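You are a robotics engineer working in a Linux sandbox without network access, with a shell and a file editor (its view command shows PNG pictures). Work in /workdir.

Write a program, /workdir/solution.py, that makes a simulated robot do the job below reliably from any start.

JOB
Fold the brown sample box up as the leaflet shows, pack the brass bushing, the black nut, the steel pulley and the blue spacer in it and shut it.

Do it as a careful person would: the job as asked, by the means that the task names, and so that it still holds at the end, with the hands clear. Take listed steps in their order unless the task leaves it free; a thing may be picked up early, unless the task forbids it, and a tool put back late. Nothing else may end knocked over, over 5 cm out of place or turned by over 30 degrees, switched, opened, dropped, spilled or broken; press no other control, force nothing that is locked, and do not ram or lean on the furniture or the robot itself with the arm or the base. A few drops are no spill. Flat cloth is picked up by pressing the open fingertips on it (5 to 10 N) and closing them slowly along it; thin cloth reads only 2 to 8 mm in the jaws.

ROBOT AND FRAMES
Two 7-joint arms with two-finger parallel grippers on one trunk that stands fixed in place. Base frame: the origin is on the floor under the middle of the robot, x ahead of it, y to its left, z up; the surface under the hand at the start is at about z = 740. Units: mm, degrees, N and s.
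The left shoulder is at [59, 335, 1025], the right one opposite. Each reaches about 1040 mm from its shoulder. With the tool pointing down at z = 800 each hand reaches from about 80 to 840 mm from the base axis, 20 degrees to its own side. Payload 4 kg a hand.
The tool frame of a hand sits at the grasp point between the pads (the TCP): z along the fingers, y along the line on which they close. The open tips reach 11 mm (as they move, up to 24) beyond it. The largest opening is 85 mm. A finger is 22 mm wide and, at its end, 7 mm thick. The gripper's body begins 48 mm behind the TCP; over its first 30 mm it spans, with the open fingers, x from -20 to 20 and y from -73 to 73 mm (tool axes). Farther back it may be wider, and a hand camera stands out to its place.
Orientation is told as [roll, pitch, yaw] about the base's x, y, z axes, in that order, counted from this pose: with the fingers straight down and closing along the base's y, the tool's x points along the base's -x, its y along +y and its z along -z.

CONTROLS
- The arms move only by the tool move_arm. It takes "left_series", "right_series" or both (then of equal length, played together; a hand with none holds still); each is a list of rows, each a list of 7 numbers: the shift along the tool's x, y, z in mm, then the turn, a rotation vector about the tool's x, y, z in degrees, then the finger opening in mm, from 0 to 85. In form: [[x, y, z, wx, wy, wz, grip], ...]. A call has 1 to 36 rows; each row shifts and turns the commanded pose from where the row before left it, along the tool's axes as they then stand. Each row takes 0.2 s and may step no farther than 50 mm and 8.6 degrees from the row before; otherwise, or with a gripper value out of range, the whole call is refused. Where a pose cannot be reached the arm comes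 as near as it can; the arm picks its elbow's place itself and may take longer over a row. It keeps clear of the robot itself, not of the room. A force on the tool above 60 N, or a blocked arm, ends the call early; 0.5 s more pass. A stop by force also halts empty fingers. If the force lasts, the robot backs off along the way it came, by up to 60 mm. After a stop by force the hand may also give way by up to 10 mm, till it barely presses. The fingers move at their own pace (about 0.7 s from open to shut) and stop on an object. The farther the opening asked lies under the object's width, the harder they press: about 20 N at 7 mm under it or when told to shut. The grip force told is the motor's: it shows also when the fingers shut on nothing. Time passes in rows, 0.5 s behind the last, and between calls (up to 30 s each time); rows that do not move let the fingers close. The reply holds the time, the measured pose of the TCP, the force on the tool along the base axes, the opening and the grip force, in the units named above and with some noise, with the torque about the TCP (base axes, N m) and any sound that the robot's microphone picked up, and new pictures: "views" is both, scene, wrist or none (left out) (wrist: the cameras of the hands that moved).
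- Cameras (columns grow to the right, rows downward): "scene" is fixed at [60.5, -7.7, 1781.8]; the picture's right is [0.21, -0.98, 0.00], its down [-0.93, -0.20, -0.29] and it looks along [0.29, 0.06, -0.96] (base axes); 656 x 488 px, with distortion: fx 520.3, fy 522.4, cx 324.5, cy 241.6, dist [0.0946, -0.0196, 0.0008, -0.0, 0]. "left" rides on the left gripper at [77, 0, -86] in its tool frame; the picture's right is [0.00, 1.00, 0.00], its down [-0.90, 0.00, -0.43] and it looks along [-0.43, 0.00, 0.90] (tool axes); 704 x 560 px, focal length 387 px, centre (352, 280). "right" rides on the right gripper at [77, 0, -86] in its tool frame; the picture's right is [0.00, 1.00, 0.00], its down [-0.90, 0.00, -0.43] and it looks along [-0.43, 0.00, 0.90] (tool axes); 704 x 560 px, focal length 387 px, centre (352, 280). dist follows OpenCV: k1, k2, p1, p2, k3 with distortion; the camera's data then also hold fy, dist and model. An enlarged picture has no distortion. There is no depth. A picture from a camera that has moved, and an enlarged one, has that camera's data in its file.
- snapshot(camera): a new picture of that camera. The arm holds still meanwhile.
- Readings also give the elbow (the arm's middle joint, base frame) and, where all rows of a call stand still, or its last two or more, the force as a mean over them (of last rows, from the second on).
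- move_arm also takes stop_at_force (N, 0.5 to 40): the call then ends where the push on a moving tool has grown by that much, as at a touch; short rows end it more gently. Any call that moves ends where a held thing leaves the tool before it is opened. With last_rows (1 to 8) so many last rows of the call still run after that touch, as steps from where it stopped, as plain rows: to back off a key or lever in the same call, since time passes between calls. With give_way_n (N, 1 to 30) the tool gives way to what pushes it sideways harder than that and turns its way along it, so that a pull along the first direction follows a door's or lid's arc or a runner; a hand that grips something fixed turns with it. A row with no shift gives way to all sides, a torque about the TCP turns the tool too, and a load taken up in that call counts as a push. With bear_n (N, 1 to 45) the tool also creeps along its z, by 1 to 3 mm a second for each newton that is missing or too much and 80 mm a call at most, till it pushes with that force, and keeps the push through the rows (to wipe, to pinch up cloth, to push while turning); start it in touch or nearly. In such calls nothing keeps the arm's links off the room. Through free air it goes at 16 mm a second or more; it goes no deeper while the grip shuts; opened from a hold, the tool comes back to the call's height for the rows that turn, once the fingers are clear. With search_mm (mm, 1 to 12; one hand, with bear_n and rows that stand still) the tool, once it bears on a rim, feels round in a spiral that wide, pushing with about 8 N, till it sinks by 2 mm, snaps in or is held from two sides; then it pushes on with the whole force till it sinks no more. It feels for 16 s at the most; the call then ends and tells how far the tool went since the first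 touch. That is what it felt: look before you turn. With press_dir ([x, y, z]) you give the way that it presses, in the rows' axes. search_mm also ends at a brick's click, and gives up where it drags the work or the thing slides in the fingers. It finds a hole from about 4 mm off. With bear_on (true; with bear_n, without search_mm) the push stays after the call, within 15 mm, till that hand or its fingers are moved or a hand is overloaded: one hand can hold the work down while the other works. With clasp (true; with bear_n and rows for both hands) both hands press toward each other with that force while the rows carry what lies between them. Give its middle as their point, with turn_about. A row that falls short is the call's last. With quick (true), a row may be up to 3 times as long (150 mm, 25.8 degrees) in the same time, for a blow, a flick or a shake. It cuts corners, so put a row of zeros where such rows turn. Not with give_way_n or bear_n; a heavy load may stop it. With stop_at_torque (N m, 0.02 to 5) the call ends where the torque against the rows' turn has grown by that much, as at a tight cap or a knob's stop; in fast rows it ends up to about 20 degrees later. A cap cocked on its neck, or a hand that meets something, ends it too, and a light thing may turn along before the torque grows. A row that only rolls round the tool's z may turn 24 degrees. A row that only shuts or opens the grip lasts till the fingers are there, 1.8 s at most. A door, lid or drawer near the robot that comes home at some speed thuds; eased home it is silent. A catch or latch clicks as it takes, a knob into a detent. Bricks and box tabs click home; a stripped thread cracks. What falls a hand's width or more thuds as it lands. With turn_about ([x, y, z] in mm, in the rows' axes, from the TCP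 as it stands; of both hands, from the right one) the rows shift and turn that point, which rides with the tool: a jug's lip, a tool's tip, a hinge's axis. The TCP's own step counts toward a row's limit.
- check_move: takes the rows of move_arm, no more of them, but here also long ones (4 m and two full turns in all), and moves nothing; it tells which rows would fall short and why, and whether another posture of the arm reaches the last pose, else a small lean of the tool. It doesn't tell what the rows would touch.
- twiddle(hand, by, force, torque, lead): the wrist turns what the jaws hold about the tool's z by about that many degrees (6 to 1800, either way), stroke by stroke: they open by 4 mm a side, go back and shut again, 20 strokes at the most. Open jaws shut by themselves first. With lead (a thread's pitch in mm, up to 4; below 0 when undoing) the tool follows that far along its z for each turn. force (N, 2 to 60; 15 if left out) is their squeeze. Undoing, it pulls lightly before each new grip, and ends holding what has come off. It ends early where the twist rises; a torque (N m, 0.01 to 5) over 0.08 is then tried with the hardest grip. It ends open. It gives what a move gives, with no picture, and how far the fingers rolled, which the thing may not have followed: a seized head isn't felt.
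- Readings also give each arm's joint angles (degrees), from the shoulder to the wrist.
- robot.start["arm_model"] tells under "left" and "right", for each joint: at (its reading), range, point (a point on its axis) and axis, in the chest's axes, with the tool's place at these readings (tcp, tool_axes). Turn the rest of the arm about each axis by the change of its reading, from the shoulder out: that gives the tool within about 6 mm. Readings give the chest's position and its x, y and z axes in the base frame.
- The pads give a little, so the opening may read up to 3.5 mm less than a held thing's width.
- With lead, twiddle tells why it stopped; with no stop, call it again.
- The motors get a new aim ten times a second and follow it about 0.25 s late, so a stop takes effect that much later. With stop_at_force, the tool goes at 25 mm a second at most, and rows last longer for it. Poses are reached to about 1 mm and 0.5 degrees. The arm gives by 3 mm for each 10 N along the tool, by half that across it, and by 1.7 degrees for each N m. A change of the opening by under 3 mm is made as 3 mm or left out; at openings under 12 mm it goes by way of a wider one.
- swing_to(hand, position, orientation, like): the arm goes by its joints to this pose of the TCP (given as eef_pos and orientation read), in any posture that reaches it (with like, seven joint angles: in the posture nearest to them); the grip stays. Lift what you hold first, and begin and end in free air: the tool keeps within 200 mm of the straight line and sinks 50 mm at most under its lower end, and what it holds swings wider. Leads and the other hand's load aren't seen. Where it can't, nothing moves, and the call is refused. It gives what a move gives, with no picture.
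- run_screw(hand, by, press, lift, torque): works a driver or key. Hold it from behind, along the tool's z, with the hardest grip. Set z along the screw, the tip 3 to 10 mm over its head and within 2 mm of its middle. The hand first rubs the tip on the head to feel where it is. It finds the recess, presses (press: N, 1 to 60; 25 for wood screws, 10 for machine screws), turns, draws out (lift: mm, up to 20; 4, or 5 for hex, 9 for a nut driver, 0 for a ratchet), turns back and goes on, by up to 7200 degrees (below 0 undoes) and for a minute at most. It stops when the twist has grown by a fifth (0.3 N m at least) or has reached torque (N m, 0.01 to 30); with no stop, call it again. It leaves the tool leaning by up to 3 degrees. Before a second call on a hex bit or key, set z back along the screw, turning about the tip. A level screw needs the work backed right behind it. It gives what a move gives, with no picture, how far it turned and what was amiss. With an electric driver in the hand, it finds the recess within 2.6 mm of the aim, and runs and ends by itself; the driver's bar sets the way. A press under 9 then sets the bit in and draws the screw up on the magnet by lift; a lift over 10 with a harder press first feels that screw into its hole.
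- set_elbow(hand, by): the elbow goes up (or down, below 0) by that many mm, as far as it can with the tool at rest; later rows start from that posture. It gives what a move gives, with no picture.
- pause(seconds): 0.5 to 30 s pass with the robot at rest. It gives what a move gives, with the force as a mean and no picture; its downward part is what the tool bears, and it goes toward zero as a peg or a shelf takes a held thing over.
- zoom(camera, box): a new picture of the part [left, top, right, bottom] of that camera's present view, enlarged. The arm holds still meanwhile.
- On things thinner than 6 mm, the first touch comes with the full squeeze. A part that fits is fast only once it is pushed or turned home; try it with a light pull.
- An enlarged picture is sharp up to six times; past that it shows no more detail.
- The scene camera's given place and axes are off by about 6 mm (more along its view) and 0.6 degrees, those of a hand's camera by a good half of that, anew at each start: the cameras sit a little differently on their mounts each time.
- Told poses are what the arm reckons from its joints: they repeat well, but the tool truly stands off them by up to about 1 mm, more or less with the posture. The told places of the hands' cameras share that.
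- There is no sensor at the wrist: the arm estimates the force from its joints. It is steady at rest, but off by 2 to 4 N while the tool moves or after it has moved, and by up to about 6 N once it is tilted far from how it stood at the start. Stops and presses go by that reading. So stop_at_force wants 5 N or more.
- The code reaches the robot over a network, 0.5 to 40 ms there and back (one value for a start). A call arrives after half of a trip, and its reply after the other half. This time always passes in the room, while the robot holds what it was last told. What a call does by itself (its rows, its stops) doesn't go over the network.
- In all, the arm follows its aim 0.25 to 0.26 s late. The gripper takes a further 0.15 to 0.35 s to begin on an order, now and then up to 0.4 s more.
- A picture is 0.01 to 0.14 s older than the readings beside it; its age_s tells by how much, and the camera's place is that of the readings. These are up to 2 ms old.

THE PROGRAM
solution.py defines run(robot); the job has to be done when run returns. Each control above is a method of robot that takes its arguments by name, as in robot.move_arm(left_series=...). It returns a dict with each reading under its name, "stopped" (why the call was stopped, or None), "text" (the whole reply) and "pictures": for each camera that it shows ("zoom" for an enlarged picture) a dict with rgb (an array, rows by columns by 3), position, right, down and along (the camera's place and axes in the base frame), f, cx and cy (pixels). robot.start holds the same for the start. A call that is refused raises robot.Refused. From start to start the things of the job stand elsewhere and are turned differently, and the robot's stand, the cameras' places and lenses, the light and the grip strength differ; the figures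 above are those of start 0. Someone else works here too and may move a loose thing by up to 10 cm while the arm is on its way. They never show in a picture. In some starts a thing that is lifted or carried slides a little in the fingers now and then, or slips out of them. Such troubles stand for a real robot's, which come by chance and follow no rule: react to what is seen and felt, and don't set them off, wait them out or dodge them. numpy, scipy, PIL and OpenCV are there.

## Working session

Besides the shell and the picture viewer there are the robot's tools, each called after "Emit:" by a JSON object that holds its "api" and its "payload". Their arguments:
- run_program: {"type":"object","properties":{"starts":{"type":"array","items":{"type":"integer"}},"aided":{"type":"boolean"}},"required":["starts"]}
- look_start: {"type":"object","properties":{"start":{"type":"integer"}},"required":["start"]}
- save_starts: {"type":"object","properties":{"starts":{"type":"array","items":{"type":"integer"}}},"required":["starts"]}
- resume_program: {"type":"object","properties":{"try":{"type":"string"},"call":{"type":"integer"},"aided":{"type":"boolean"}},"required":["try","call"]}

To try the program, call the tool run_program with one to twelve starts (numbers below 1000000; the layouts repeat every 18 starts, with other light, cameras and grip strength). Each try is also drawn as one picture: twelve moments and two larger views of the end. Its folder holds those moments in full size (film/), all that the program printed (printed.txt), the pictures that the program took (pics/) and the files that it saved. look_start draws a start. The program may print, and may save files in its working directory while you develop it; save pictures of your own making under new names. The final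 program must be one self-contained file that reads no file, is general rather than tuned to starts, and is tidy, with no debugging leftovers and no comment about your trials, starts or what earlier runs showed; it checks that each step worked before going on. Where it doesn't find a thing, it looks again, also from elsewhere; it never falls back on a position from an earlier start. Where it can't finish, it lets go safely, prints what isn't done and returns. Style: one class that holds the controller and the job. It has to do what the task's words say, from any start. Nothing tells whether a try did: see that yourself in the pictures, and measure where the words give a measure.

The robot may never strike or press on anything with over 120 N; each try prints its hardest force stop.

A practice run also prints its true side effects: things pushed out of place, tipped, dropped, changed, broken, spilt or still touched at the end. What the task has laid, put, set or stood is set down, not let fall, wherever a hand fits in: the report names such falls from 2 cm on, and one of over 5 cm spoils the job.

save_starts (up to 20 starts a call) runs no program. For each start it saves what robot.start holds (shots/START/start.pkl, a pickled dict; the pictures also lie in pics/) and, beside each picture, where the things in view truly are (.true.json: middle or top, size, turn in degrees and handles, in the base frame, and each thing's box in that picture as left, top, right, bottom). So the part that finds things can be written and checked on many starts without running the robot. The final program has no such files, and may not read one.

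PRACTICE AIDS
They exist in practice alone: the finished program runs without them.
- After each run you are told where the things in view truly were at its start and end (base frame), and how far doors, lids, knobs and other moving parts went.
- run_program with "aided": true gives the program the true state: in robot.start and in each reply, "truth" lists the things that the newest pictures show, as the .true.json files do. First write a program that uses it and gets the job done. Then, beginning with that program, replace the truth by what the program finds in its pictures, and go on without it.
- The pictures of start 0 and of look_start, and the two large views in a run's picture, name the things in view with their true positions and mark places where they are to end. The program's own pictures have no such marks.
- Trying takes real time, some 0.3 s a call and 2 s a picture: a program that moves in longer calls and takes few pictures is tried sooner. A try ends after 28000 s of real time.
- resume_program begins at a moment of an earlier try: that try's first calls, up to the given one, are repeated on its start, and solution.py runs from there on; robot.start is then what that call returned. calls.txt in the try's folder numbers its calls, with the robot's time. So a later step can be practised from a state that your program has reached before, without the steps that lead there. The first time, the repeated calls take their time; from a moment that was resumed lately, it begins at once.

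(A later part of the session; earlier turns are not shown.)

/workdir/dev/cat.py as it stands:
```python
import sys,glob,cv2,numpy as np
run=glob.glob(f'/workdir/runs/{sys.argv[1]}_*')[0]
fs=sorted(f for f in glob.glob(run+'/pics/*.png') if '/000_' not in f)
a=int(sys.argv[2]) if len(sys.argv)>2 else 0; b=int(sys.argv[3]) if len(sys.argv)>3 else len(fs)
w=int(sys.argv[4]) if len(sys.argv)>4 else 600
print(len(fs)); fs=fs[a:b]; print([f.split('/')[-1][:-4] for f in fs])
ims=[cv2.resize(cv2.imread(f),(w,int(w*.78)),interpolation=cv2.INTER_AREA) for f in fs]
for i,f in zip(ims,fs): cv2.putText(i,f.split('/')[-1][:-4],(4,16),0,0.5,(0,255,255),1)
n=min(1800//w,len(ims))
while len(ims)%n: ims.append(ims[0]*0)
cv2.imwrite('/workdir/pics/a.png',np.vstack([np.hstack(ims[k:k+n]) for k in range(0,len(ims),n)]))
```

```bash
cd /workdir
cat > dev/job.py <<'EOF'
import numpy as np
from scipy.spatial.transform import Rotation

X, Y, Z = np.eye(3)
HANDS = ("left", "right")
TOOL_AT_ZERO = np.diag([-1.0, 1.0, -1.0])

CARD = 3.0
SIDE_X, BASE_Y, EAR_Y, WALL = 81.6, 76.7, 73.3, 47.6
INNER_END = 177.0
LID_X, LID_Y, FLAP_Y, WING, FLAP = 77.5, 124.5, 267.5, 39.5, 40.5
FINGER_HALF = 11.0


class Failed(Exception):
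    pass


def sin(deg):
    return np.sin(np.radians(deg))


def cos(deg):
    return np.cos(np.radians(deg))


def unit(v):
    return np.asarray(v, float) / np.linalg.norm(v)


def turn(axis, deg):
    return Rotation.from_rotvec(unit(axis) * deg, degrees=True).as_matrix()


def tool_axes(along, camera):
    z = unit(along)
    x = unit(camera - np.dot(camera, z) * z)
    return np.column_stack([x, np.cross(z, x), z])


def reach(opening):
    """How far the fingertips stand beyond the TCP at this opening."""
    return np.sqrt(57.5 ** 2 - (opening / 2 - 5.5) ** 2) - 33.0


def span(a, b, step):
    return np.linspace(a, b, max(2, int(np.ceil(abs(b - a) / step)) + 1))


class Job:
    def __init__(self, robot):
        self.robot = robot
        self.state = dict(robot.start)
        self.aim = {h: self.measured(h) for h in HANDS}
        self.grip = {h: 85.0 for h in HANDS}
        self.table = 740.0
        self.origin = self.axes = None
        self.front = self.back = None

    # ------------------------------------------------------------ controller
    def call(self, name, **arguments):
        reply = getattr(self.robot, name)(**arguments)
        self.state.update(reply)
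        return reply

    def measured(self, hand):
        rotation = Rotation.from_euler("xyz", self.state[hand + "_orientation"], degrees=True)
        return np.array(self.state[hand + "_eef_pos"], float), rotation.as_matrix() @ TOOL_AT_ZERO

    def force(self, hand):
        return np.array(self.state[hand + "_contact_force"], float)

    def tip(self, hand):
        p, R = self.measured(hand)
        return p + R[:, 2] * reach(self.grip[hand])

    def rows(self, hand, path, step):
        p, R = self.aim[hand]
        out = []
        for tip, axes, opening in path:
            goal = tip - axes[:, 2] * reach(opening)
            spin = Rotation.from_matrix(R.T @ axes).as_rotvec(degrees=True)
            n = max(1, int(np.ceil(max(np.linalg.norm(goal - p) / step, np.linalg.norm(spin) / 8.0))))
            shift, part = (goal - p) / n, Rotation.from_rotvec(spin / n, degrees=True).as_matrix()
            for _ in range(n):
                row = [*(R.T @ shift), *(spin / n), opening]
                p, R = p + shift, R @ part
                out.append(([float(v) for v in row], p, R))
        return out

    def play(self, paths, step=40.0, **options):
        plan = {h: self.rows(h, path, step) for h, path in paths.items()}
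        length = max(map(len, plan.values()))
        for rows in plan.values():
            row, p, R = rows[-1]
            rows += [([0.0] * 6 + row[6:], p, R)] * (length - len(rows))
        for first in range(0, length, 36):
            part = {h: rows[first:first + 36] for h, rows in plan.items()}
            reply = self.call("move_arm", **{h + "_series": [r[0] for r in rows] for h, rows in part.items()}, **options)
            for h, rows in part.items():
                self.grip[h] = rows[-1][0][6]
                self.aim[h] = self.measured(h) if reply["stopped"] else rows[-1][1:]
            if reply["stopped"]:
                return reply["stopped"]
        return None

    def move(self, hand, path, step=40.0, **options):
        return self.play({hand: path}, step, **options)

    def here(self, hand, shift=(0, 0, 0), opening=None):
        p, R = self.aim[hand]
        opening = self.grip[hand] if opening is None else opening
        return p + R[:, 2] * reach(self.grip[hand]) + shift, R, opening

    def wait(self, seconds):
        self.call("pause", seconds=seconds)

    # ------------------------------------------------------------ box frame
    def at(self, x, y, z):
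        return self.origin + self.axes @ np.array([x, y, z], float)

    def way(self, x, y, z=0.0):
        return self.axes @ np.array([x, y, z], float)

    def local(self, point):
        return self.axes.T @ (point - self.origin)

    def own_side(self, hand):
        return self.way(0, -1 if hand == self.front else 1)

    def upright(self, hand, camera, lean=0.0):
        out = self.own_side(hand)
        return tool_axes(-Z * cos(lean) - out * sin(lean), out if camera == "out" else self.way(1, 0))

    def over(self, hand, goal, height=110.0):
        """Path that rises, crosses at a safe height and comes down on goal."""
        start = self.here(hand)
        level = self.table + height
        lift = lambda pose: (np.array([*pose[0][:2], max(pose[0][2], level)]), *pose[1:])
        return [lift(start), lift(goal), goal]

    def parked(self, hand, height=130.0):
        return self.at(0, -190 if hand == self.front else 200, height), self.upright(hand, "far"), 0.0

    def park(self, *hands, height=130.0):
        self.play({h: self.over(h, self.parked(h, height), height) for h in hands})

    def hold_pose(self, hand, x, y, z, lean=22.0):
        R = self.upright(hand, "out", lean)
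        return self.at(x, y, z) - R[:, 0] * FINGER_HALF, R, 0.0

    def hold(self, hand, x, y, depth=8.0, clear=10.0):
        self.move(hand, self.over(hand, self.hold_pose(hand, x, y, CARD + clear)))
        self.move(hand, [self.hold_pose(hand, x, y, CARD - depth)], step=5)

    def let_go(self, hand, by=25.0):
        self.move(hand, [self.here(hand, Z * by)], step=6)

    # ------------------------------------------------------------ folding
    def pusher(self, hand, outward):
        """Pose of shut, upright fingers by the lower edge of the flat side that faces against outward."""
        R = self.upright(hand, "out" if abs(outward @ self.way(0, 1)) > 0.5 else "far")
        return lambda point: (point + outward * FINGER_HALF, R, 0.0)

    @staticmethod
    def on_arc(hinge, outward, angle, radius):
        """Point on the outer face of a panel that is folded up by angle."""
        return (hinge + radius * (outward * cos(angle) + Z * sin(angle))
                + CARD / 2 * (outward * sin(angle) - Z * cos(angle)))

    def tilt_blank(self, side):
        """Holds one side wall down and swings the blank up by its other edge, so that the wall keeps a first bend."""
        hand, outward = self.back, self.way(-side, 0)
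        pose = self.pusher(hand, outward)
        hinge, length = self.at(side * SIDE_X, 30, CARD / 2), 2 * SIDE_X + WALL
        arc = lambda angle, squeeze: pose(self.on_arc(hinge, outward, angle, length - squeeze) - Z * 0.5)
        self.hold(self.front, side * (SIDE_X + 24), -20, depth=10)
        self.move(hand, self.over(hand, pose(self.on_arc(hinge, outward, 0, length + 8) + Z * 8)))
        self.move(hand, [arc(0, -7), arc(0, 4.5)], step=3)
        self.move(hand, [arc(a, 4.5) for a in (0.7, 1.5, 2.5, 4, *span(6, 48, 3))], step=20)
        self.report("tilted")
        self.wait(4)
        self.move(hand, [arc(a, 4.5) for a in span(48, 18, 3)] + [arc(16, -3), arc(16, -15)], step=20)
        self.let_go(self.front, 45)
        self.report("released")

    def fold(self, hand, hinge, outward, length, rest, top, dwell=6.0):
        """Folds a panel that already stands off the table at the angle rest over to the angle top."""
        pose = self.pusher(hand, outward)
        below = min(12.0, length * sin(rest) - 1.5)

        def at_angle(angle):
            if angle < 90:
                squeeze = np.interp(angle, [45, 80], [3.5, 0.0])
                return pose(self.on_arc(hinge, outward, angle, length) - Z * below - outward * squeeze)
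            return pose(self.on_arc(hinge, outward, angle, length - np.interp(angle, [90, 120], [below, 12.0])))

        first = at_angle(rest)
        outside = (first[0] + outward * 11, *first[1:])
        self.move(hand, self.over(hand, (outside[0] + Z * 8, *first[1:])))
        self.move(hand, [outside, first] + [at_angle(a) for a in span(rest, top, 5)], step=5)
        self.wait(dwell)
        self.report("folded")
        back = [at_angle(a) for a in span(top, 0.6 * top - 18, 10)]
        self.move(hand, back + [(back[-1][0] + outward * 8, *first[1:])], step=10)
        self.report("back")

    def bend_sides(self):
        for side in (1, -1):
            self.tilt_blank(side)
            self.park(*HANDS)
            self.observe()

    def fold_sides(self):
        for side in (1, -1):
            self.hold(self.front, -side * 25, -25)
            rest = self.angle("side", side)
            self.fold(self.back, self.at(side * SIDE_X, 35, CARD / 2), self.way(side, 0), WALL, rest, 140)
            self.park(self.back)
            self.park(self.front)
            self.observe()

    def fold_ear(self, hand, side, end):
        R = self.upright(hand, "far")

        def at_angle(angle, radius=36.0, gap=0.0):
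            along, normal = np.array([-sin(angle), cos(angle)]), np.array([cos(angle), sin(angle)])
            a, b = radius * along + (CARD / 2 + FINGER_HALF * abs(normal[0]) + 6 * abs(normal[1]) + gap) * normal
            return self.at(side * (SIDE_X + 2 + a), end * (EAR_Y + b), 10), R, 0.0

        self.move(hand, self.over(hand, at_angle(0, gap=22)))
        self.move(hand, [at_angle(a) for a in span(0, 155, 10)], step=10)
        self.wait(6)
        self.report("ear over")
        self.move(hand, [at_angle(a) for a in span(155, 70, 12)], step=12)
        self.report("ear back")

    def fold_ears(self):
        for hand, holder, end in ((self.back, self.front, 1), (self.front, self.back, -1)):
            self.hold(holder, 0, -end * 25)
            for side in (1, -1):
                self.fold_ear(hand, side, end)
            self.park(hand)
            self.park(holder)
            self.observe()

    def unwind(self):
        paths = {}
        for hand, sign in zip(HANDS, (1, -1)):
            tip = np.array([420.0, sign * 260.0, self.table + 280])
            paths[hand] = [(tip, turn(Z, sign * a) @ TOOL_AT_ZERO, 0.0) for a in (30, 100, 180)]
        self.play(paths)

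    def drag(self):
        goal = np.array([420.0, 65.0 * (1 if self.front == "left" else -1), self.table])
        skew = np.degrees(np.arctan2(self.axes[1, 0], self.axes[0, 0]))
        spots = {self.front: -30, self.back: 190}
        poses = lambda z: {h: (self.at(0, y, z), self.upright(h, "far", 10), 0.0) for h, y in spots.items()}
        self.play({h: self.over(h, p) for h, p in poses(12).items()})
        self.play({h: [p] for h, p in poses(-1).items()}, step=4)
        origin, axes = self.origin, self.axes
        paths = {h: [] for h in HANDS}
        for t in span(0, 1, 1 / max(3, abs(skew) / 2.5, np.linalg.norm(goal - origin) / 10)):
            self.origin, self.axes = origin + t * (goal - origin), turn(Z, -skew * t) @ axes
            for h, p in poses(-1).items():
                paths[h].append(p)
        self.play(paths, step=20)
        self.report("dragged")
        self.play({h: [p] for h, p in poses(15).items()}, step=5)
        self.park(*HANDS)
        self.observe()
EOF
cat > dev/devrun.py <<'EOF'
import sys, os, pickle, numpy as np, time
np.set_printoptions(precision=1, suppress=True, linewidth=200)
SHORT={'left side':'Ls','right side':'Rs','left front ear':'Lfe','right front ear':'Rfe','left back ear':'Lbe','right back ear':'Rbe','front wall':'fw','wall top':'wt','inner wall':'iw','back wall':'bw','lid':'lid','left lid wing':'Lw','right lid wing':'Rw','lid flap':'flap'}
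PIV={'fw':(0,-76.7),'bw':(0,76.7),'Ls':(-81.6,0),'Rs':(81.6,0)}
def make(Job):
  class Dev(Job):
    calls=0; elbow=0; truth_seen=None
    def call(s,name,**kw):
        r=Job.call(s,name,**kw); s.calls+=1
        if s.truth_seen is None: s.truth_seen={}
        for t in r.get('truth') or []:
            n=t['name'].replace('brown sample box ','')
            s.truth_seen[SHORT.get(n,n)]=dict(t,call=s.calls)
        if 'left_elbow' in r:
            e=max(r['left_elbow'][1],-r['right_elbow'][1])
            if e>max(s.elbow,430): print('  !elbow',s.calls,r['left_elbow'],r['right_elbow']); s.elbow=e+10
        extra=[l for l in r['text'].split('\n') if l and not any(l.startswith(k) for k in('time','left_','right_','chest','left joints','right joints','hardest','stops so','stopped in'))]
        if name not in('snapshot','zoom') and (extra or (r['stopped'] and 'stop_at_force' not in kw)): print(f'  !{s.calls}',(r['stopped'] or '')[:90],*[e[:170] for e in extra])
        return r
    def fresh(s): return {k:v for k,v in (s.truth_seen or {}).items() if v['call']==s.calls}
    def report(s,what,hands=True):
        T=s.fresh(); b=T.get('brown sample box')
        ang=' '.join(f"{k}={T[k]['now']:.0f}" for k in SHORT.values() if k in T and abs(T[k]['now'])>=1)
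        box=f"box{s.local(np.array(b['centre']))} t{b['tilt']}" if b and s.origin is not None else ''
        F=' '.join(f"{'f' if h==s.front else 'b'}{np.round(s.force(h)).astype(int)}" for h in('left','right') if np.linalg.norm(s.force(h))>3.5)
        print(f'{s.calls} {what}: {ang} {box} {F}')
    def true_pose(s):
        T=s.truth_seen; b=T['brown sample box']
        A=[(0,0)]; Bp=[b['centre'][:2]]
        for k,p in PIV.items():
            if k in T and T[k]['call']==b['call']: A.append(p); Bp.append(T[k]['pivot'][:2])
        A=np.array(A,float); Bp=np.array(Bp,float)
        yaw=np.radians(b['yaw'])
        if len(A)>2:
            a=A-A.mean(0); c=Bp-Bp.mean(0); y2=np.arctan2((a[:,0]*c[:,1]-a[:,1]*c[:,0]).sum(),(a*c).sum())
            yaw+=np.clip((y2-yaw+np.pi)%(2*np.pi)-np.pi,-0.0087,0.0087)
        R=np.array([[np.cos(yaw),-np.sin(yaw)],[np.sin(yaw),np.cos(yaw)]])
        o=(Bp-A@R.T).mean(0)
        sg=1 if R[0,0]>0 else -1
        return np.array([*o,740.3]),np.array([[sg*R[0,0],R[0,1],0],[sg*R[1,0],R[1,1],0],[0,0,1]]),sg
    def true_observe(s,cams=('scene',)):
        for c in cams: s.call('snapshot',camera=c)
        s.origin,s.axes,s.sg=s.true_pose()
        s.front,s.back=('left','right') if s.sg<0 else ('right','left')
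        s.report('seen')
    def true_angle(s,what,side=0):
        lr='R' if side*s.sg>0 else 'L'
        return s.truth_seen[{'side':lr+'s','wing':lr+'w'}.get(what,what)]['now']
    def key(s): return '/workdir/dev/state/%.1f_%s.pkl'%(s.state['time'],'_'.join('%.0f'%v for v in s.state['left_joint angles'][:4]+s.state['right_joint angles'][:4]))
    def mark(s,name):
        os.makedirs('/workdir/dev/state',exist_ok=True)
        pickle.dump({k:v for k,v in s.__dict__.items() if k not in('robot',)},open(s.key(),'wb'))
        print(f'== {name} @call {s.calls} t={s.state["time"]:.0f}')
    def restore(s):
        if s.state['time']>0:
            import glob
            k=s.key()
            if not os.path.exists(k): k=max(glob.glob(k.split('_')[0]+'_*'),key=os.path.getmtime)
            s.__dict__.update(pickle.load(open(k,'rb'))); return True
    def stages(s,*names):
        for n in names:
            s.mark(n); getattr(s,n)()
        s.mark('end')
  if not hasattr(Job,'observe'):
    Dev.observe=Dev.true_observe; Dev.angle=Dev.true_angle
  return Dev
EOF
cat > solution.py <<'EOF'
import sys; sys.path.insert(0,'/workdir/dev')
import job, devrun
def run(robot):
    j=devrun.make(job.Job)(robot); j.restore()
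    j.stages('unwind','observe','drag','bend_sides','fold_sides','fold_ears')
EOF
```

```text
(no output)
```

Emit:
{"api": "run_program", "payload": {"starts": [12], "aided": true}}

```text
start 12: the program ran to its end; ended at 215 s after 72 calls; force stops 0; side effects: none; picture: runs/018_start12/film.png
truly, at the start (base frame, mm): brown sample box middle [414.0, 45.0, 741.0], turned -178.0 degrees; brass bushing middle [615.0, 244.0, 750.0], turned 145.0 degrees; brown sample box inside top [414.0, 43.0, 743.0], turned -178.0 degrees; black nut middle [607.0, 132.0, 748.0], turned -98.0 degrees; steel pulley middle [294.0, -296.0, 749.0], turned -67.0 degrees; blue spacer middle [400.0, -359.0, 749.0], turned 98.0 degrees; brown sample box lid flap middle [422.0, -242.0, 741.0], turned to 0.0 degrees (shut 90.0, open 0.0); brown sample box left front ear middle [517.0, 150.0, 741.0], turned to -0.0 degrees (shut 90.0, open 0.0); brown sample box left lid wing middle [515.0, -152.0, 741.0], turned to 0.0 degrees (shut 90.0, open 0.0); brown sample box lid middle [419.0, -151.0, 741.0], turned to 0.0 degrees (shut 90.0, open 0.0); brown sample box inner wall middle [410.0, 200.0, 741.0], turned to 0.0 degrees (shut 90.0, open 0.0); brown sample box wall top middle [411.0, 173.0, 741.0], turned to -0.0 degrees (shut 90.0, open 0.0); brown sample box front wall middle [411.0, 146.0, 741.0], turned to -0.0 degrees (shut 90.0, open 0.0); brown sample box right lid wing middle [324.0, -157.0, 741.0], turned to 0.0 degrees (shut 90.0, open 0.0); brown sample box left side middle [520.0, 48.0, 741.0], turned to -0.0 degrees (shut 90.0, open 0.0); brown sample box back wall middle [417.0, -56.0, 741.0], turned to -0.0 degrees (shut 90.0, open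 0.0)
truly, at the end (base frame, mm): brown sample box middle [422.0, 60.0, 742.0], turned -179.0 degrees; brass bushing middle [615.0, 244.0, 750.0], turned 145.0 degrees; brown sample box inside top [422.0, 58.0, 743.0], turned -179.0 degrees; black nut middle [607.0, 132.0, 748.0], turned -98.0 degrees; steel pulley middle [294.0, -296.0, 749.0], turned -67.0 degrees; blue spacer middle [400.0, -359.0, 749.0], turned 98.0 degrees; brown sample box lid middle [427.0, -137.0, 742.0], turned to -0.3 degrees (shut 90.0, open 0.0); brown sample box inner wall middle [419.0, 215.0, 742.0], turned to 0.1 degrees (shut 90.0, open 0.0); brown sample box wall top middle [419.0, 188.0, 742.0], turned to 0.1 degrees (shut 90.0, open 0.0); brown sample box lid flap middle [429.0, -228.0, 742.0], turned to 0.1 degrees (shut 90.0, open 0.0); brown sample box front wall middle [420.0, 160.0, 742.0], turned to -0.0 degrees (shut 90.0, open 0.0); brown sample box right lid wing middle [331.0, -142.0, 742.0], turned to 1.3 degrees (shut 90.0, open 0.0); brown sample box left lid wing middle [522.0, -138.0, 742.0], turned to 0.7 degrees (shut 90.0, open 0.0); brown sample box right front ear middle [361.0, 131.0, 772.0], turned to 91.3 degrees (shut 90.0, open 0.0); brown sample box back wall middle [424.0, -41.0, 742.0], turned to 0.2 degrees (shut 90.0, open 0.0); brown sample box right back ear middle [362.0, -13.0, 771.0], turned to 95.2 degrees (shut 90.0, open 0.0)
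truly, parts that move: brown sample box lid flap turns from 90 (shut) to 0 (open) degrees: 0 at the start, 0 to 0.1 on the way, 0.1 at the end; brown sample box left front ear turns from 90 (shut) to 0 (open) degrees: -0 at the start, -0 to 0.1 on the way, 0.1 at the end; brown sample box left lid wing turns from 90 (shut) to 0 (open) degrees: 0 at the start, 0 to 0.8 on the way, 0.7 at the end; brown sample box lid turns from 90 (shut) to 0 (open) degrees: 0 at the start, -0.7 to 0 on the way, -0.3 at the end; brown sample box inner wall turns from 90 (shut) to 0 (open) degrees: 0 at the start, 0 to 0.1 on the way, 0.1 at the end; brown sample box wall top turns from 90 (shut) to 0 (open) degrees: -0 at the start, -0 to 0.1 on the way, 0.1 at the end; brown sample box front wall turns from 90 (shut) to 0 (open) degrees: -0 at the start, -0 to 2.8 on the way, -0 at the end; brown sample box right lid wing turns from 90 (shut) to 0 (open) degrees: 0 at the start, 0 to 1.4 on the way, 1.3 at the end
== unwind @call 0 t=0
== observe @call 1 t=5
2 seen:  box[ 0.  -0.3  0.7] t0 
== drag @call 2 t=5
5 dragged:  box[-1.  8.  1.] t0 f[-2 -4  7] b[-1 -4 11]
8 seen:  box[-0.3 -0.3  1.7] t0 
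== bend_sides @call 8 t=14
13 tilted:  box[1.7 0.7 1.7] t0 f[-2  1 14]
16 released:  box[0.7 0.7 0.7] t0 
18 seen:  box[-0.   0.3  0.7] t0 
23 tilted: Ls=9 Rs=45 fw=3 bw=15 box[-25.    1.   59.7] t46 f[-4  1 26] b[7 0 3]
26 released: Ls=1 Rs=18 box[-1.   0.3  0.7] t0 
28 seen: Rw=1 box[-0.3  0.3  0.7] t0 
== fold_sides @call 28 t=69
33 folded: Rs=18 box[-0.3  0.3  0.7] t0 f[-5  1 19]
34 back: Rs=18 box[-0.3  1.3  0.7] t0 f[-5  1 18]
37 seen: Rw=1 box[-0.  -0.3  0.7] t0 
42 folded: Rs=135 box[ 1.  -0.3  0.7] t0 f[-2  0 17] b[-2  0  5]
43 back: Rs=79 box[ 1.  -0.3  0.7] t0 f[-2  0 17]
46 seen: Rw=1 box[ 0.3 -0.3  0.7] t0 
== fold_ears @call 46 t=131
51 ear over: Rs=79 box[ 0.3 -0.3  0.7] t0 f[-2  0 17]
52 ear back: Rs=79 box[ 0.3 -0.3  0.7] t0 f[-2  0 17]
55 ear over: Rs=76 Rbe=162 Rw=1 box[ 3.3 -1.3  0.7] t0 f[ 0  0 17]
56 ear back: Rs=74 Rbe=100 Rw=1 box[ 3.3 -1.3  0.7] t0 f[ 0  0 17]
59 seen: Rbe=95 Rw=1 box[-0.   0.3  0.7] t0 
64 ear over: Rs=74 Rbe=95 box[-0.   0.3  0.7] t0 b[-4 -1 18]
65 ear back: Rs=74 Rbe=95 box[ 0.  -0.7  0.7] t0 f[-2 -3  3] b[-4 -2 18]
68 ear over: Rs=77 Rfe=155 Rbe=95 box[ 0.  -0.7  0.7] t0 f[0 1 4] b[-4 -1 18]
69 ear back: Rs=76 Rfe=97 Rbe=95 box[ 0.  -0.7  0.7] t0 b[-3 -1 18]
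72 seen: Rfe=91 Rbe=95 Rw=1 box[ 0.  -0.3  1.7] t0 
== end @call 72 t=216
```

```bash
cd /workdir; cat dev/job.py; cat dev/devrun.py; cat solution.py; ls runs
```

```text
import numpy as np
from scipy.spatial.transform import Rotation

X, Y, Z = np.eye(3)
HANDS = ("left", "right")
TOOL_AT_ZERO = np.diag([-1.0, 1.0, -1.0])

CARD = 3.0
SIDE_X, BASE_Y, EAR_Y, WALL = 81.6, 76.7, 73.3, 47.6
INNER_END = 177.0
LID_X, LID_Y, FLAP_Y, WING, FLAP = 77.5, 124.5, 267.5, 39.5, 40.5
FINGER_HALF = 11.0


class Failed(Exception):
    pass


def sin(deg):
    return np.sin(np.radians(deg))


def cos(deg):
    return np.cos(np.radians(deg))


def unit(v):
    return np.asarray(v, float) / np.linalg.norm(v)


def turn(axis, deg):
    return Rotation.from_rotvec(unit(axis) * deg, degrees=True).as_matrix()


def tool_axes(along, camera):
    z = unit(along)
    x = unit(camera - np.dot(camera, z) * z)
    return np.column_stack([x, np.cross(z, x), z])


def reach(opening):
    """How far the fingertips stand beyond the TCP at this opening."""
    return np.sqrt(57.5 ** 2 - (opening / 2 - 5.5) ** 2) - 33.0


def span(a, b, step):
    return np.linspace(a, b, max(2, int(np.ceil(abs(b - a) / step)) + 1))


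class Job:
    def __init__(self, robot):
        self.robot = robot
        self.state = dict(robot.start)
        self.aim = {h: self.measured(h) for h in HANDS}
        self.grip = {h: 85.0 for h in HANDS}
        self.table = 740.0
        self.origin = self.axes = None
        self.front = self.back = None

    # ------------------------------------------------------------ controller
    def call(self, name, **arguments):
        reply = getattr(self.robot, name)(**arguments)
        self.state.update(reply)
        return reply

    def measured(self, hand):
        rotation = Rotation.from_euler("xyz", self.state[hand + "_orientation"], degrees=True)
        return np.array(self.state[hand + "_eef_pos"], float), rotation.as_matrix() @ TOOL_AT_ZERO

    def force(self, hand):
        return np.array(self.state[hand + "_contact_force"], float)

    def tip(self, hand):
        p, R = self.measured(hand)
        return p + R[:, 2] * reach(self.grip[hand])

    def rows(self, hand, path, step):
        p, R = self.aim[hand]
        out = []
        for tip, axes, opening in path:
            goal = tip - axes[:, 2] * reach(opening)
            spin = Rotation.from_matrix(R.T @ axes).as_rotvec(degrees=True)
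            n = max(1, int(np.ceil(max(np.linalg.norm(goal - p) / step, np.linalg.norm(spin) / 8.0))))
            shift, part = (goal - p) / n, Rotation.from_rotvec(spin / n, degrees=True).as_matrix()
            for _ in range(n):
                row = [*(R.T @ shift), *(spin / n), opening]
                p, R = p + shift, R @ part
                out.append(([float(v) for v in row], p, R))
        return out

    def play(self, paths, step=40.0, **options):
        plan = {h: self.rows(h, path, step) for h, path in paths.items()}
        length = max(map(len, plan.values()))
        for rows in plan.values():
            row, p, R = rows[-1]
            rows += [([0.0] * 6 + row[6:], p, R)] * (length - len(rows))
        for first in range(0, length, 36):
            part = {h: rows[first:first + 36] for h, rows in plan.items()}
            reply = self.call("move_arm", **{h + "_series": [r[0] for r in rows] for h, rows in part.items()}, **options)
            for h, rows in part.items():
                self.grip[h] = rows[-1][0][6]
                self.aim[h] = self.measured(h) if reply["stopped"] else rows[-1][1:]
            if reply["stopped"]:
                return reply["stopped"]
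        return None

    def move(self, hand, path, step=40.0, **options):
        return self.play({hand: path}, step, **options)

    def here(self, hand, shift=(0, 0, 0), opening=None):
        p, R = self.aim[hand]
        opening = self.grip[hand] if opening is None else opening
        return p + R[:, 2] * reach(self.grip[hand]) + shift, R, opening

    def wait(self, seconds):
        self.call("pause", seconds=seconds)

    # ------------------------------------------------------------ box frame
    def at(self, x, y, z):
        return self.origin + self.axes @ np.array([x, y, z], float)

    def way(self, x, y, z=0.0):
        return self.axes @ np.array([x, y, z], float)

    def local(self, point):
        return self.axes.T @ (point - self.origin)

    def own_side(self, hand):
        return self.way(0, -1 if hand == self.front else 1)

    def upright(self, hand, camera, lean=0.0):
        out = self.own_side(hand)
        return tool_axes(-Z * cos(lean) - out * sin(lean), out if camera == "out" else self.way(1, 0))

    def over(self, hand, goal, height=110.0):
        """Path that rises, crosses at a safe height and comes down on goal."""
        start = self.here(hand)
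        level = self.table + height
        lift = lambda pose: (np.array([*pose[0][:2], max(pose[0][2], level)]), *pose[1:])
        return [lift(start), lift(goal), goal]

    def parked(self, hand, height=130.0):
        return self.at(0, -190 if hand == self.front else 200, height), self.upright(hand, "far"), 0.0

    def park(self, *hands, height=130.0):
        self.play({h: self.over(h, self.parked(h, height), height) for h in hands})

    def hold_pose(self, hand, x, y, z, lean=22.0):
        R = self.upright(hand, "out", lean)
        return self.at(x, y, z) - R[:, 0] * FINGER_HALF, R, 0.0

    def hold(self, hand, x, y, depth=8.0, clear=10.0):
        self.move(hand, self.over(hand, self.hold_pose(hand, x, y, CARD + clear)))
        self.move(hand, [self.hold_pose(hand, x, y, CARD - depth)], step=5)

    def let_go(self, hand, by=25.0):
        self.move(hand, [self.here(hand, Z * by)], step=6)

    # ------------------------------------------------------------ folding
    def pusher(self, hand, outward):
        """Pose of shut, upright fingers by the lower edge of the flat side that faces against outward."""
        R = self.upright(hand, "out" if abs(outward @ self.way(0, 1)) > 0.5 else "far")
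        return lambda point: (point + outward * FINGER_HALF, R, 0.0)

    @staticmethod
    def on_arc(hinge, outward, angle, radius):
        """Point on the outer face of a panel that is folded up by angle."""
        return (hinge + radius * (outward * cos(angle) + Z * sin(angle))
                + CARD / 2 * (outward * sin(angle) - Z * cos(angle)))

    def tilt_blank(self, side):
        """Holds one side wall down and swings the blank up by its other edge, so that the wall keeps a first bend."""
        hand, outward = self.back, self.way(-side, 0)
        pose = self.pusher(hand, outward)
        hinge, length = self.at(side * SIDE_X, 30, CARD / 2), 2 * SIDE_X + WALL
        arc = lambda angle, squeeze: pose(self.on_arc(hinge, outward, angle, length - squeeze) - Z * 0.5)
        self.hold(self.front, side * (SIDE_X + 24), -20, depth=10)
        self.move(hand, self.over(hand, pose(self.on_arc(hinge, outward, 0, length + 8) + Z * 8)))
        self.move(hand, [arc(0, -7), arc(0, 4.5)], step=3)
        self.move(hand, [arc(a, 4.5) for a in (0.7, 1.5, 2.5, 4, *span(6, 48, 3))], step=20)
        self.report("tilted")
        self.wait(4)
        self.move(hand, [arc(a, 4.5) for a in span(48, 18, 3)] + [arc(16, -3), arc(16, -15)], step=20)
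        self.let_go(self.front, 45)
        self.report("released")

    def fold(self, hand, hinge, outward, length, rest, top, dwell=6.0):
        """Folds a panel that already stands off the table at the angle rest over to the angle top."""
        pose = self.pusher(hand, outward)
        below = min(12.0, length * sin(rest) - 1.5)

        def at_angle(angle):
            if angle < 90:
                squeeze = np.interp(angle, [45, 80], [3.5, 0.0])
                return pose(self.on_arc(hinge, outward, angle, length) - Z * below - outward * squeeze)
            return pose(self.on_arc(hinge, outward, angle, length - np.interp(angle, [90, 120], [below, 12.0])))

        first = at_angle(rest)
        outside = (first[0] + outward * 11, *first[1:])
        self.move(hand, self.over(hand, (outside[0] + Z * 8, *first[1:])))
        self.move(hand, [outside, first] + [at_angle(a) for a in span(rest, top, 5)], step=5)
        self.wait(dwell)
        self.report("folded")
        back = [at_angle(a) for a in span(top, 0.6 * top - 18, 10)]
        self.move(hand, back + [(back[-1][0] + outward * 8, *first[1:])], step=10)
        self.report("back")

    def bend_sides(self):
        for side in (1, -1):
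            self.tilt_blank(side)
            self.park(*HANDS)
            self.observe()

    def fold_sides(self):
        for side in (1, -1):
            self.hold(self.front, -side * 25, -25)
            rest = self.angle("side", side)
            self.fold(self.back, self.at(side * SIDE_X, 35, CARD / 2), self.way(side, 0), WALL, rest, 140)
            self.park(self.back)
            self.park(self.front)
            self.observe()

    def fold_ear(self, hand, side, end):
        R = self.upright(hand, "far")

        def at_angle(angle, radius=36.0, gap=0.0):
            along, normal = np.array([-sin(angle), cos(angle)]), np.array([cos(angle), sin(angle)])
            a, b = radius * along + (CARD / 2 + FINGER_HALF * abs(normal[0]) + 6 * abs(normal[1]) + gap) * normal
            return self.at(side * (SIDE_X + 2 + a), end * (EAR_Y + b), 10), R, 0.0

        self.move(hand, self.over(hand, at_angle(0, gap=22)))
        self.move(hand, [at_angle(a) for a in span(0, 155, 10)], step=10)
        self.wait(6)
        self.report("ear over")
        self.move(hand, [at_angle(a) for a in span(155, 70, 12)], step=12)
        self.report("ear back")

    def fold_ears(self):
        for hand, holder, end in ((self.back, self.front, 1), (self.front, self.back, -1)):
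            self.hold(holder, 0, -end * 25)
            for side in (1, -1):
                self.fold_ear(hand, side, end)
            self.park(hand)
            self.park(holder)
            self.observe()

    def unwind(self):
        paths = {}
        for hand, sign in zip(HANDS, (1, -1)):
            tip = np.array([420.0, sign * 260.0, self.table + 280])
            paths[hand] = [(tip, turn(Z, sign * a) @ TOOL_AT_ZERO, 0.0) for a in (30, 100, 180)]
        self.play(paths)

    def drag(self):
        goal = np.array([420.0, 65.0 * (1 if self.front == "left" else -1), self.table])
        skew = np.degrees(np.arctan2(self.axes[1, 0], self.axes[0, 0]))
        spots = {self.front: -30, self.back: 190}
        poses = lambda z: {h: (self.at(0, y, z), self.upright(h, "far", 10), 0.0) for h, y in spots.items()}
        self.play({h: self.over(h, p) for h, p in poses(12).items()})
        self.play({h: [p] for h, p in poses(-1).items()}, step=4)
        origin, axes = self.origin, self.axes
        paths = {h: [] for h in HANDS}
        for t in span(0, 1, 1 / max(3, abs(skew) / 2.5, np.linalg.norm(goal - origin) / 10)):
            self.origin, self.axes = origin + t * (goal - origin), turn(Z, -skew * t) @ axes
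            for h, p in poses(-1).items():
                paths[h].append(p)
        self.play(paths, step=20)
        self.report("dragged")
        self.play({h: [p] for h, p in poses(15).items()}, step=5)
        self.park(*HANDS)
        self.observe()
import sys, os, pickle, numpy as np, time
np.set_printoptions(precision=1, suppress=True, linewidth=200)
SHORT={'left side':'Ls','right side':'Rs','left front ear':'Lfe','right front ear':'Rfe','left back ear':'Lbe','right back ear':'Rbe','front wall':'fw','wall top':'wt','inner wall':'iw','back wall':'bw','lid':'lid','left lid wing':'Lw','right lid wing':'Rw','lid flap':'flap'}
PIV={'fw':(0,-76.7),'bw':(0,76.7),'Ls':(-81.6,0),'Rs':(81.6,0)}
def make(Job):
  class Dev(Job):
    calls=0; elbow=0; truth_seen=None
    def call(s,name,**kw):
        r=Job.call(s,name,**kw); s.calls+=1
        if s.truth_seen is None: s.truth_seen={}
        for t in r.get('truth') or []:
            n=t['name'].replace('brown sample box ','')
            s.truth_seen[SHORT.get(n,n)]=dict(t,call=s.calls)
        if 'left_elbow' in r:
            e=max(r['left_elbow'][1],-r['right_elbow'][1])
            if e>max(s.elbow,430): print('  !elbow',s.calls,r['left_elbow'],r['right_elbow']); s.elbow=e+10
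        extra=[l for l in r['text'].split('\n') if l and not any(l.startswith(k) for k in('time','left_','right_','chest','left joints','right joints','hardest','stops so','stopped in'))]
        if name not in('snapshot','zoom') and (extra or (r['stopped'] and 'stop_at_force' not in kw)): print(f'  !{s.calls}',(r['stopped'] or '')[:90],*[e[:170] for e in extra])
        return r
    def fresh(s): return {k:v for k,v in (s.truth_seen or {}).items() if v['call']==s.calls}
    def report(s,what,hands=True):
        T=s.fresh(); b=T.get('brown sample box')
        ang=' '.join(f"{k}={T[k]['now']:.0f}" for k in SHORT.values() if k in T and abs(T[k]['now'])>=1)
        box=f"box{s.local(np.array(b['centre']))} t{b['tilt']}" if b and s.origin is not None else ''
        F=' '.join(f"{'f' if h==s.front else 'b'}{np.round(s.force(h)).astype(int)}" for h in('left','right') if np.linalg.norm(s.force(h))>3.5)
        print(f'{s.calls} {what}: {ang} {box} {F}')
    def true_pose(s):
        T=s.truth_seen; b=T['brown sample box']
        A=[(0,0)]; Bp=[b['centre'][:2]]
        for k,p in PIV.items():
            if k in T and T[k]['call']==b['call']: A.append(p); Bp.append(T[k]['pivot'][:2])
        A=np.array(A,float); Bp=np.array(Bp,float)
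        yaw=np.radians(b['yaw'])
        if len(A)>2:
            a=A-A.mean(0); c=Bp-Bp.mean(0); y2=np.arctan2((a[:,0]*c[:,1]-a[:,1]*c[:,0]).sum(),(a*c).sum())
            yaw+=np.clip((y2-yaw+np.pi)%(2*np.pi)-np.pi,-0.0087,0.0087)
        R=np.array([[np.cos(yaw),-np.sin(yaw)],[np.sin(yaw),np.cos(yaw)]])
        o=(Bp-A@R.T).mean(0)
        sg=1 if R[0,0]>0 else -1
        return np.array([*o,740.3]),np.array([[sg*R[0,0],R[0,1],0],[sg*R[1,0],R[1,1],0],[0,0,1]]),sg
    def true_observe(s,cams=('scene',)):
        for c in cams: s.call('snapshot',camera=c)
        s.origin,s.axes,s.sg=s.true_pose()
        s.front,s.back=('left','right') if s.sg<0 else ('right','left')
        s.report('seen')
    def true_angle(s,what,side=0):
        lr='R' if side*s.sg>0 else 'L'
        return s.truth_seen[{'side':lr+'s','wing':lr+'w'}.get(what,what)]['now']
    def key(s): return '/workdir/dev/state/%.1f_%s.pkl'%(s.state['time'],'_'.join('%.0f'%v for v in s.state['left_joint angles'][:4]+s.state['right_joint angles'][:4]))
    def mark(s,name):
        os.makedirs('/workdir/dev/state',exist_ok=True)
        pickle.dump({k:v for k,v in s.__dict__.items() if k not in('robot',)},open(s.key(),'wb'))
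        print(f'== {name} @call {s.calls} t={s.state["time"]:.0f}')
    def restore(s):
        if s.state['time']>0:
            import glob
            k=s.key()
            if not os.path.exists(k): k=max(glob.glob(k.split('_')[0]+'_*'),key=os.path.getmtime)
            s.__dict__.update(pickle.load(open(k,'rb'))); return True
    def stages(s,*names):
        for n in names:
            s.mark(n); getattr(s,n)()
        s.mark('end')
  if not hasattr(Job,'observe'):
    Dev.observe=Dev.true_observe; Dev.angle=Dev.true_angle
  return Dev
import sys; sys.path.insert(0,'/workdir/dev')
import job, devrun
def run(robot):
    j=devrun.make(job.Job)(robot); j.restore()
    j.stages('unwind','observe','drag','bend_sides','fold_sides','fold_ears')
002_start0
003_start0
004_start12
005_start12
006_start12
007_start12
008_start12
009_start12
010_start12
011_start12
012_start12
013_start12
014_start12
015_start12
016_start12
017_start12
018_start12
```

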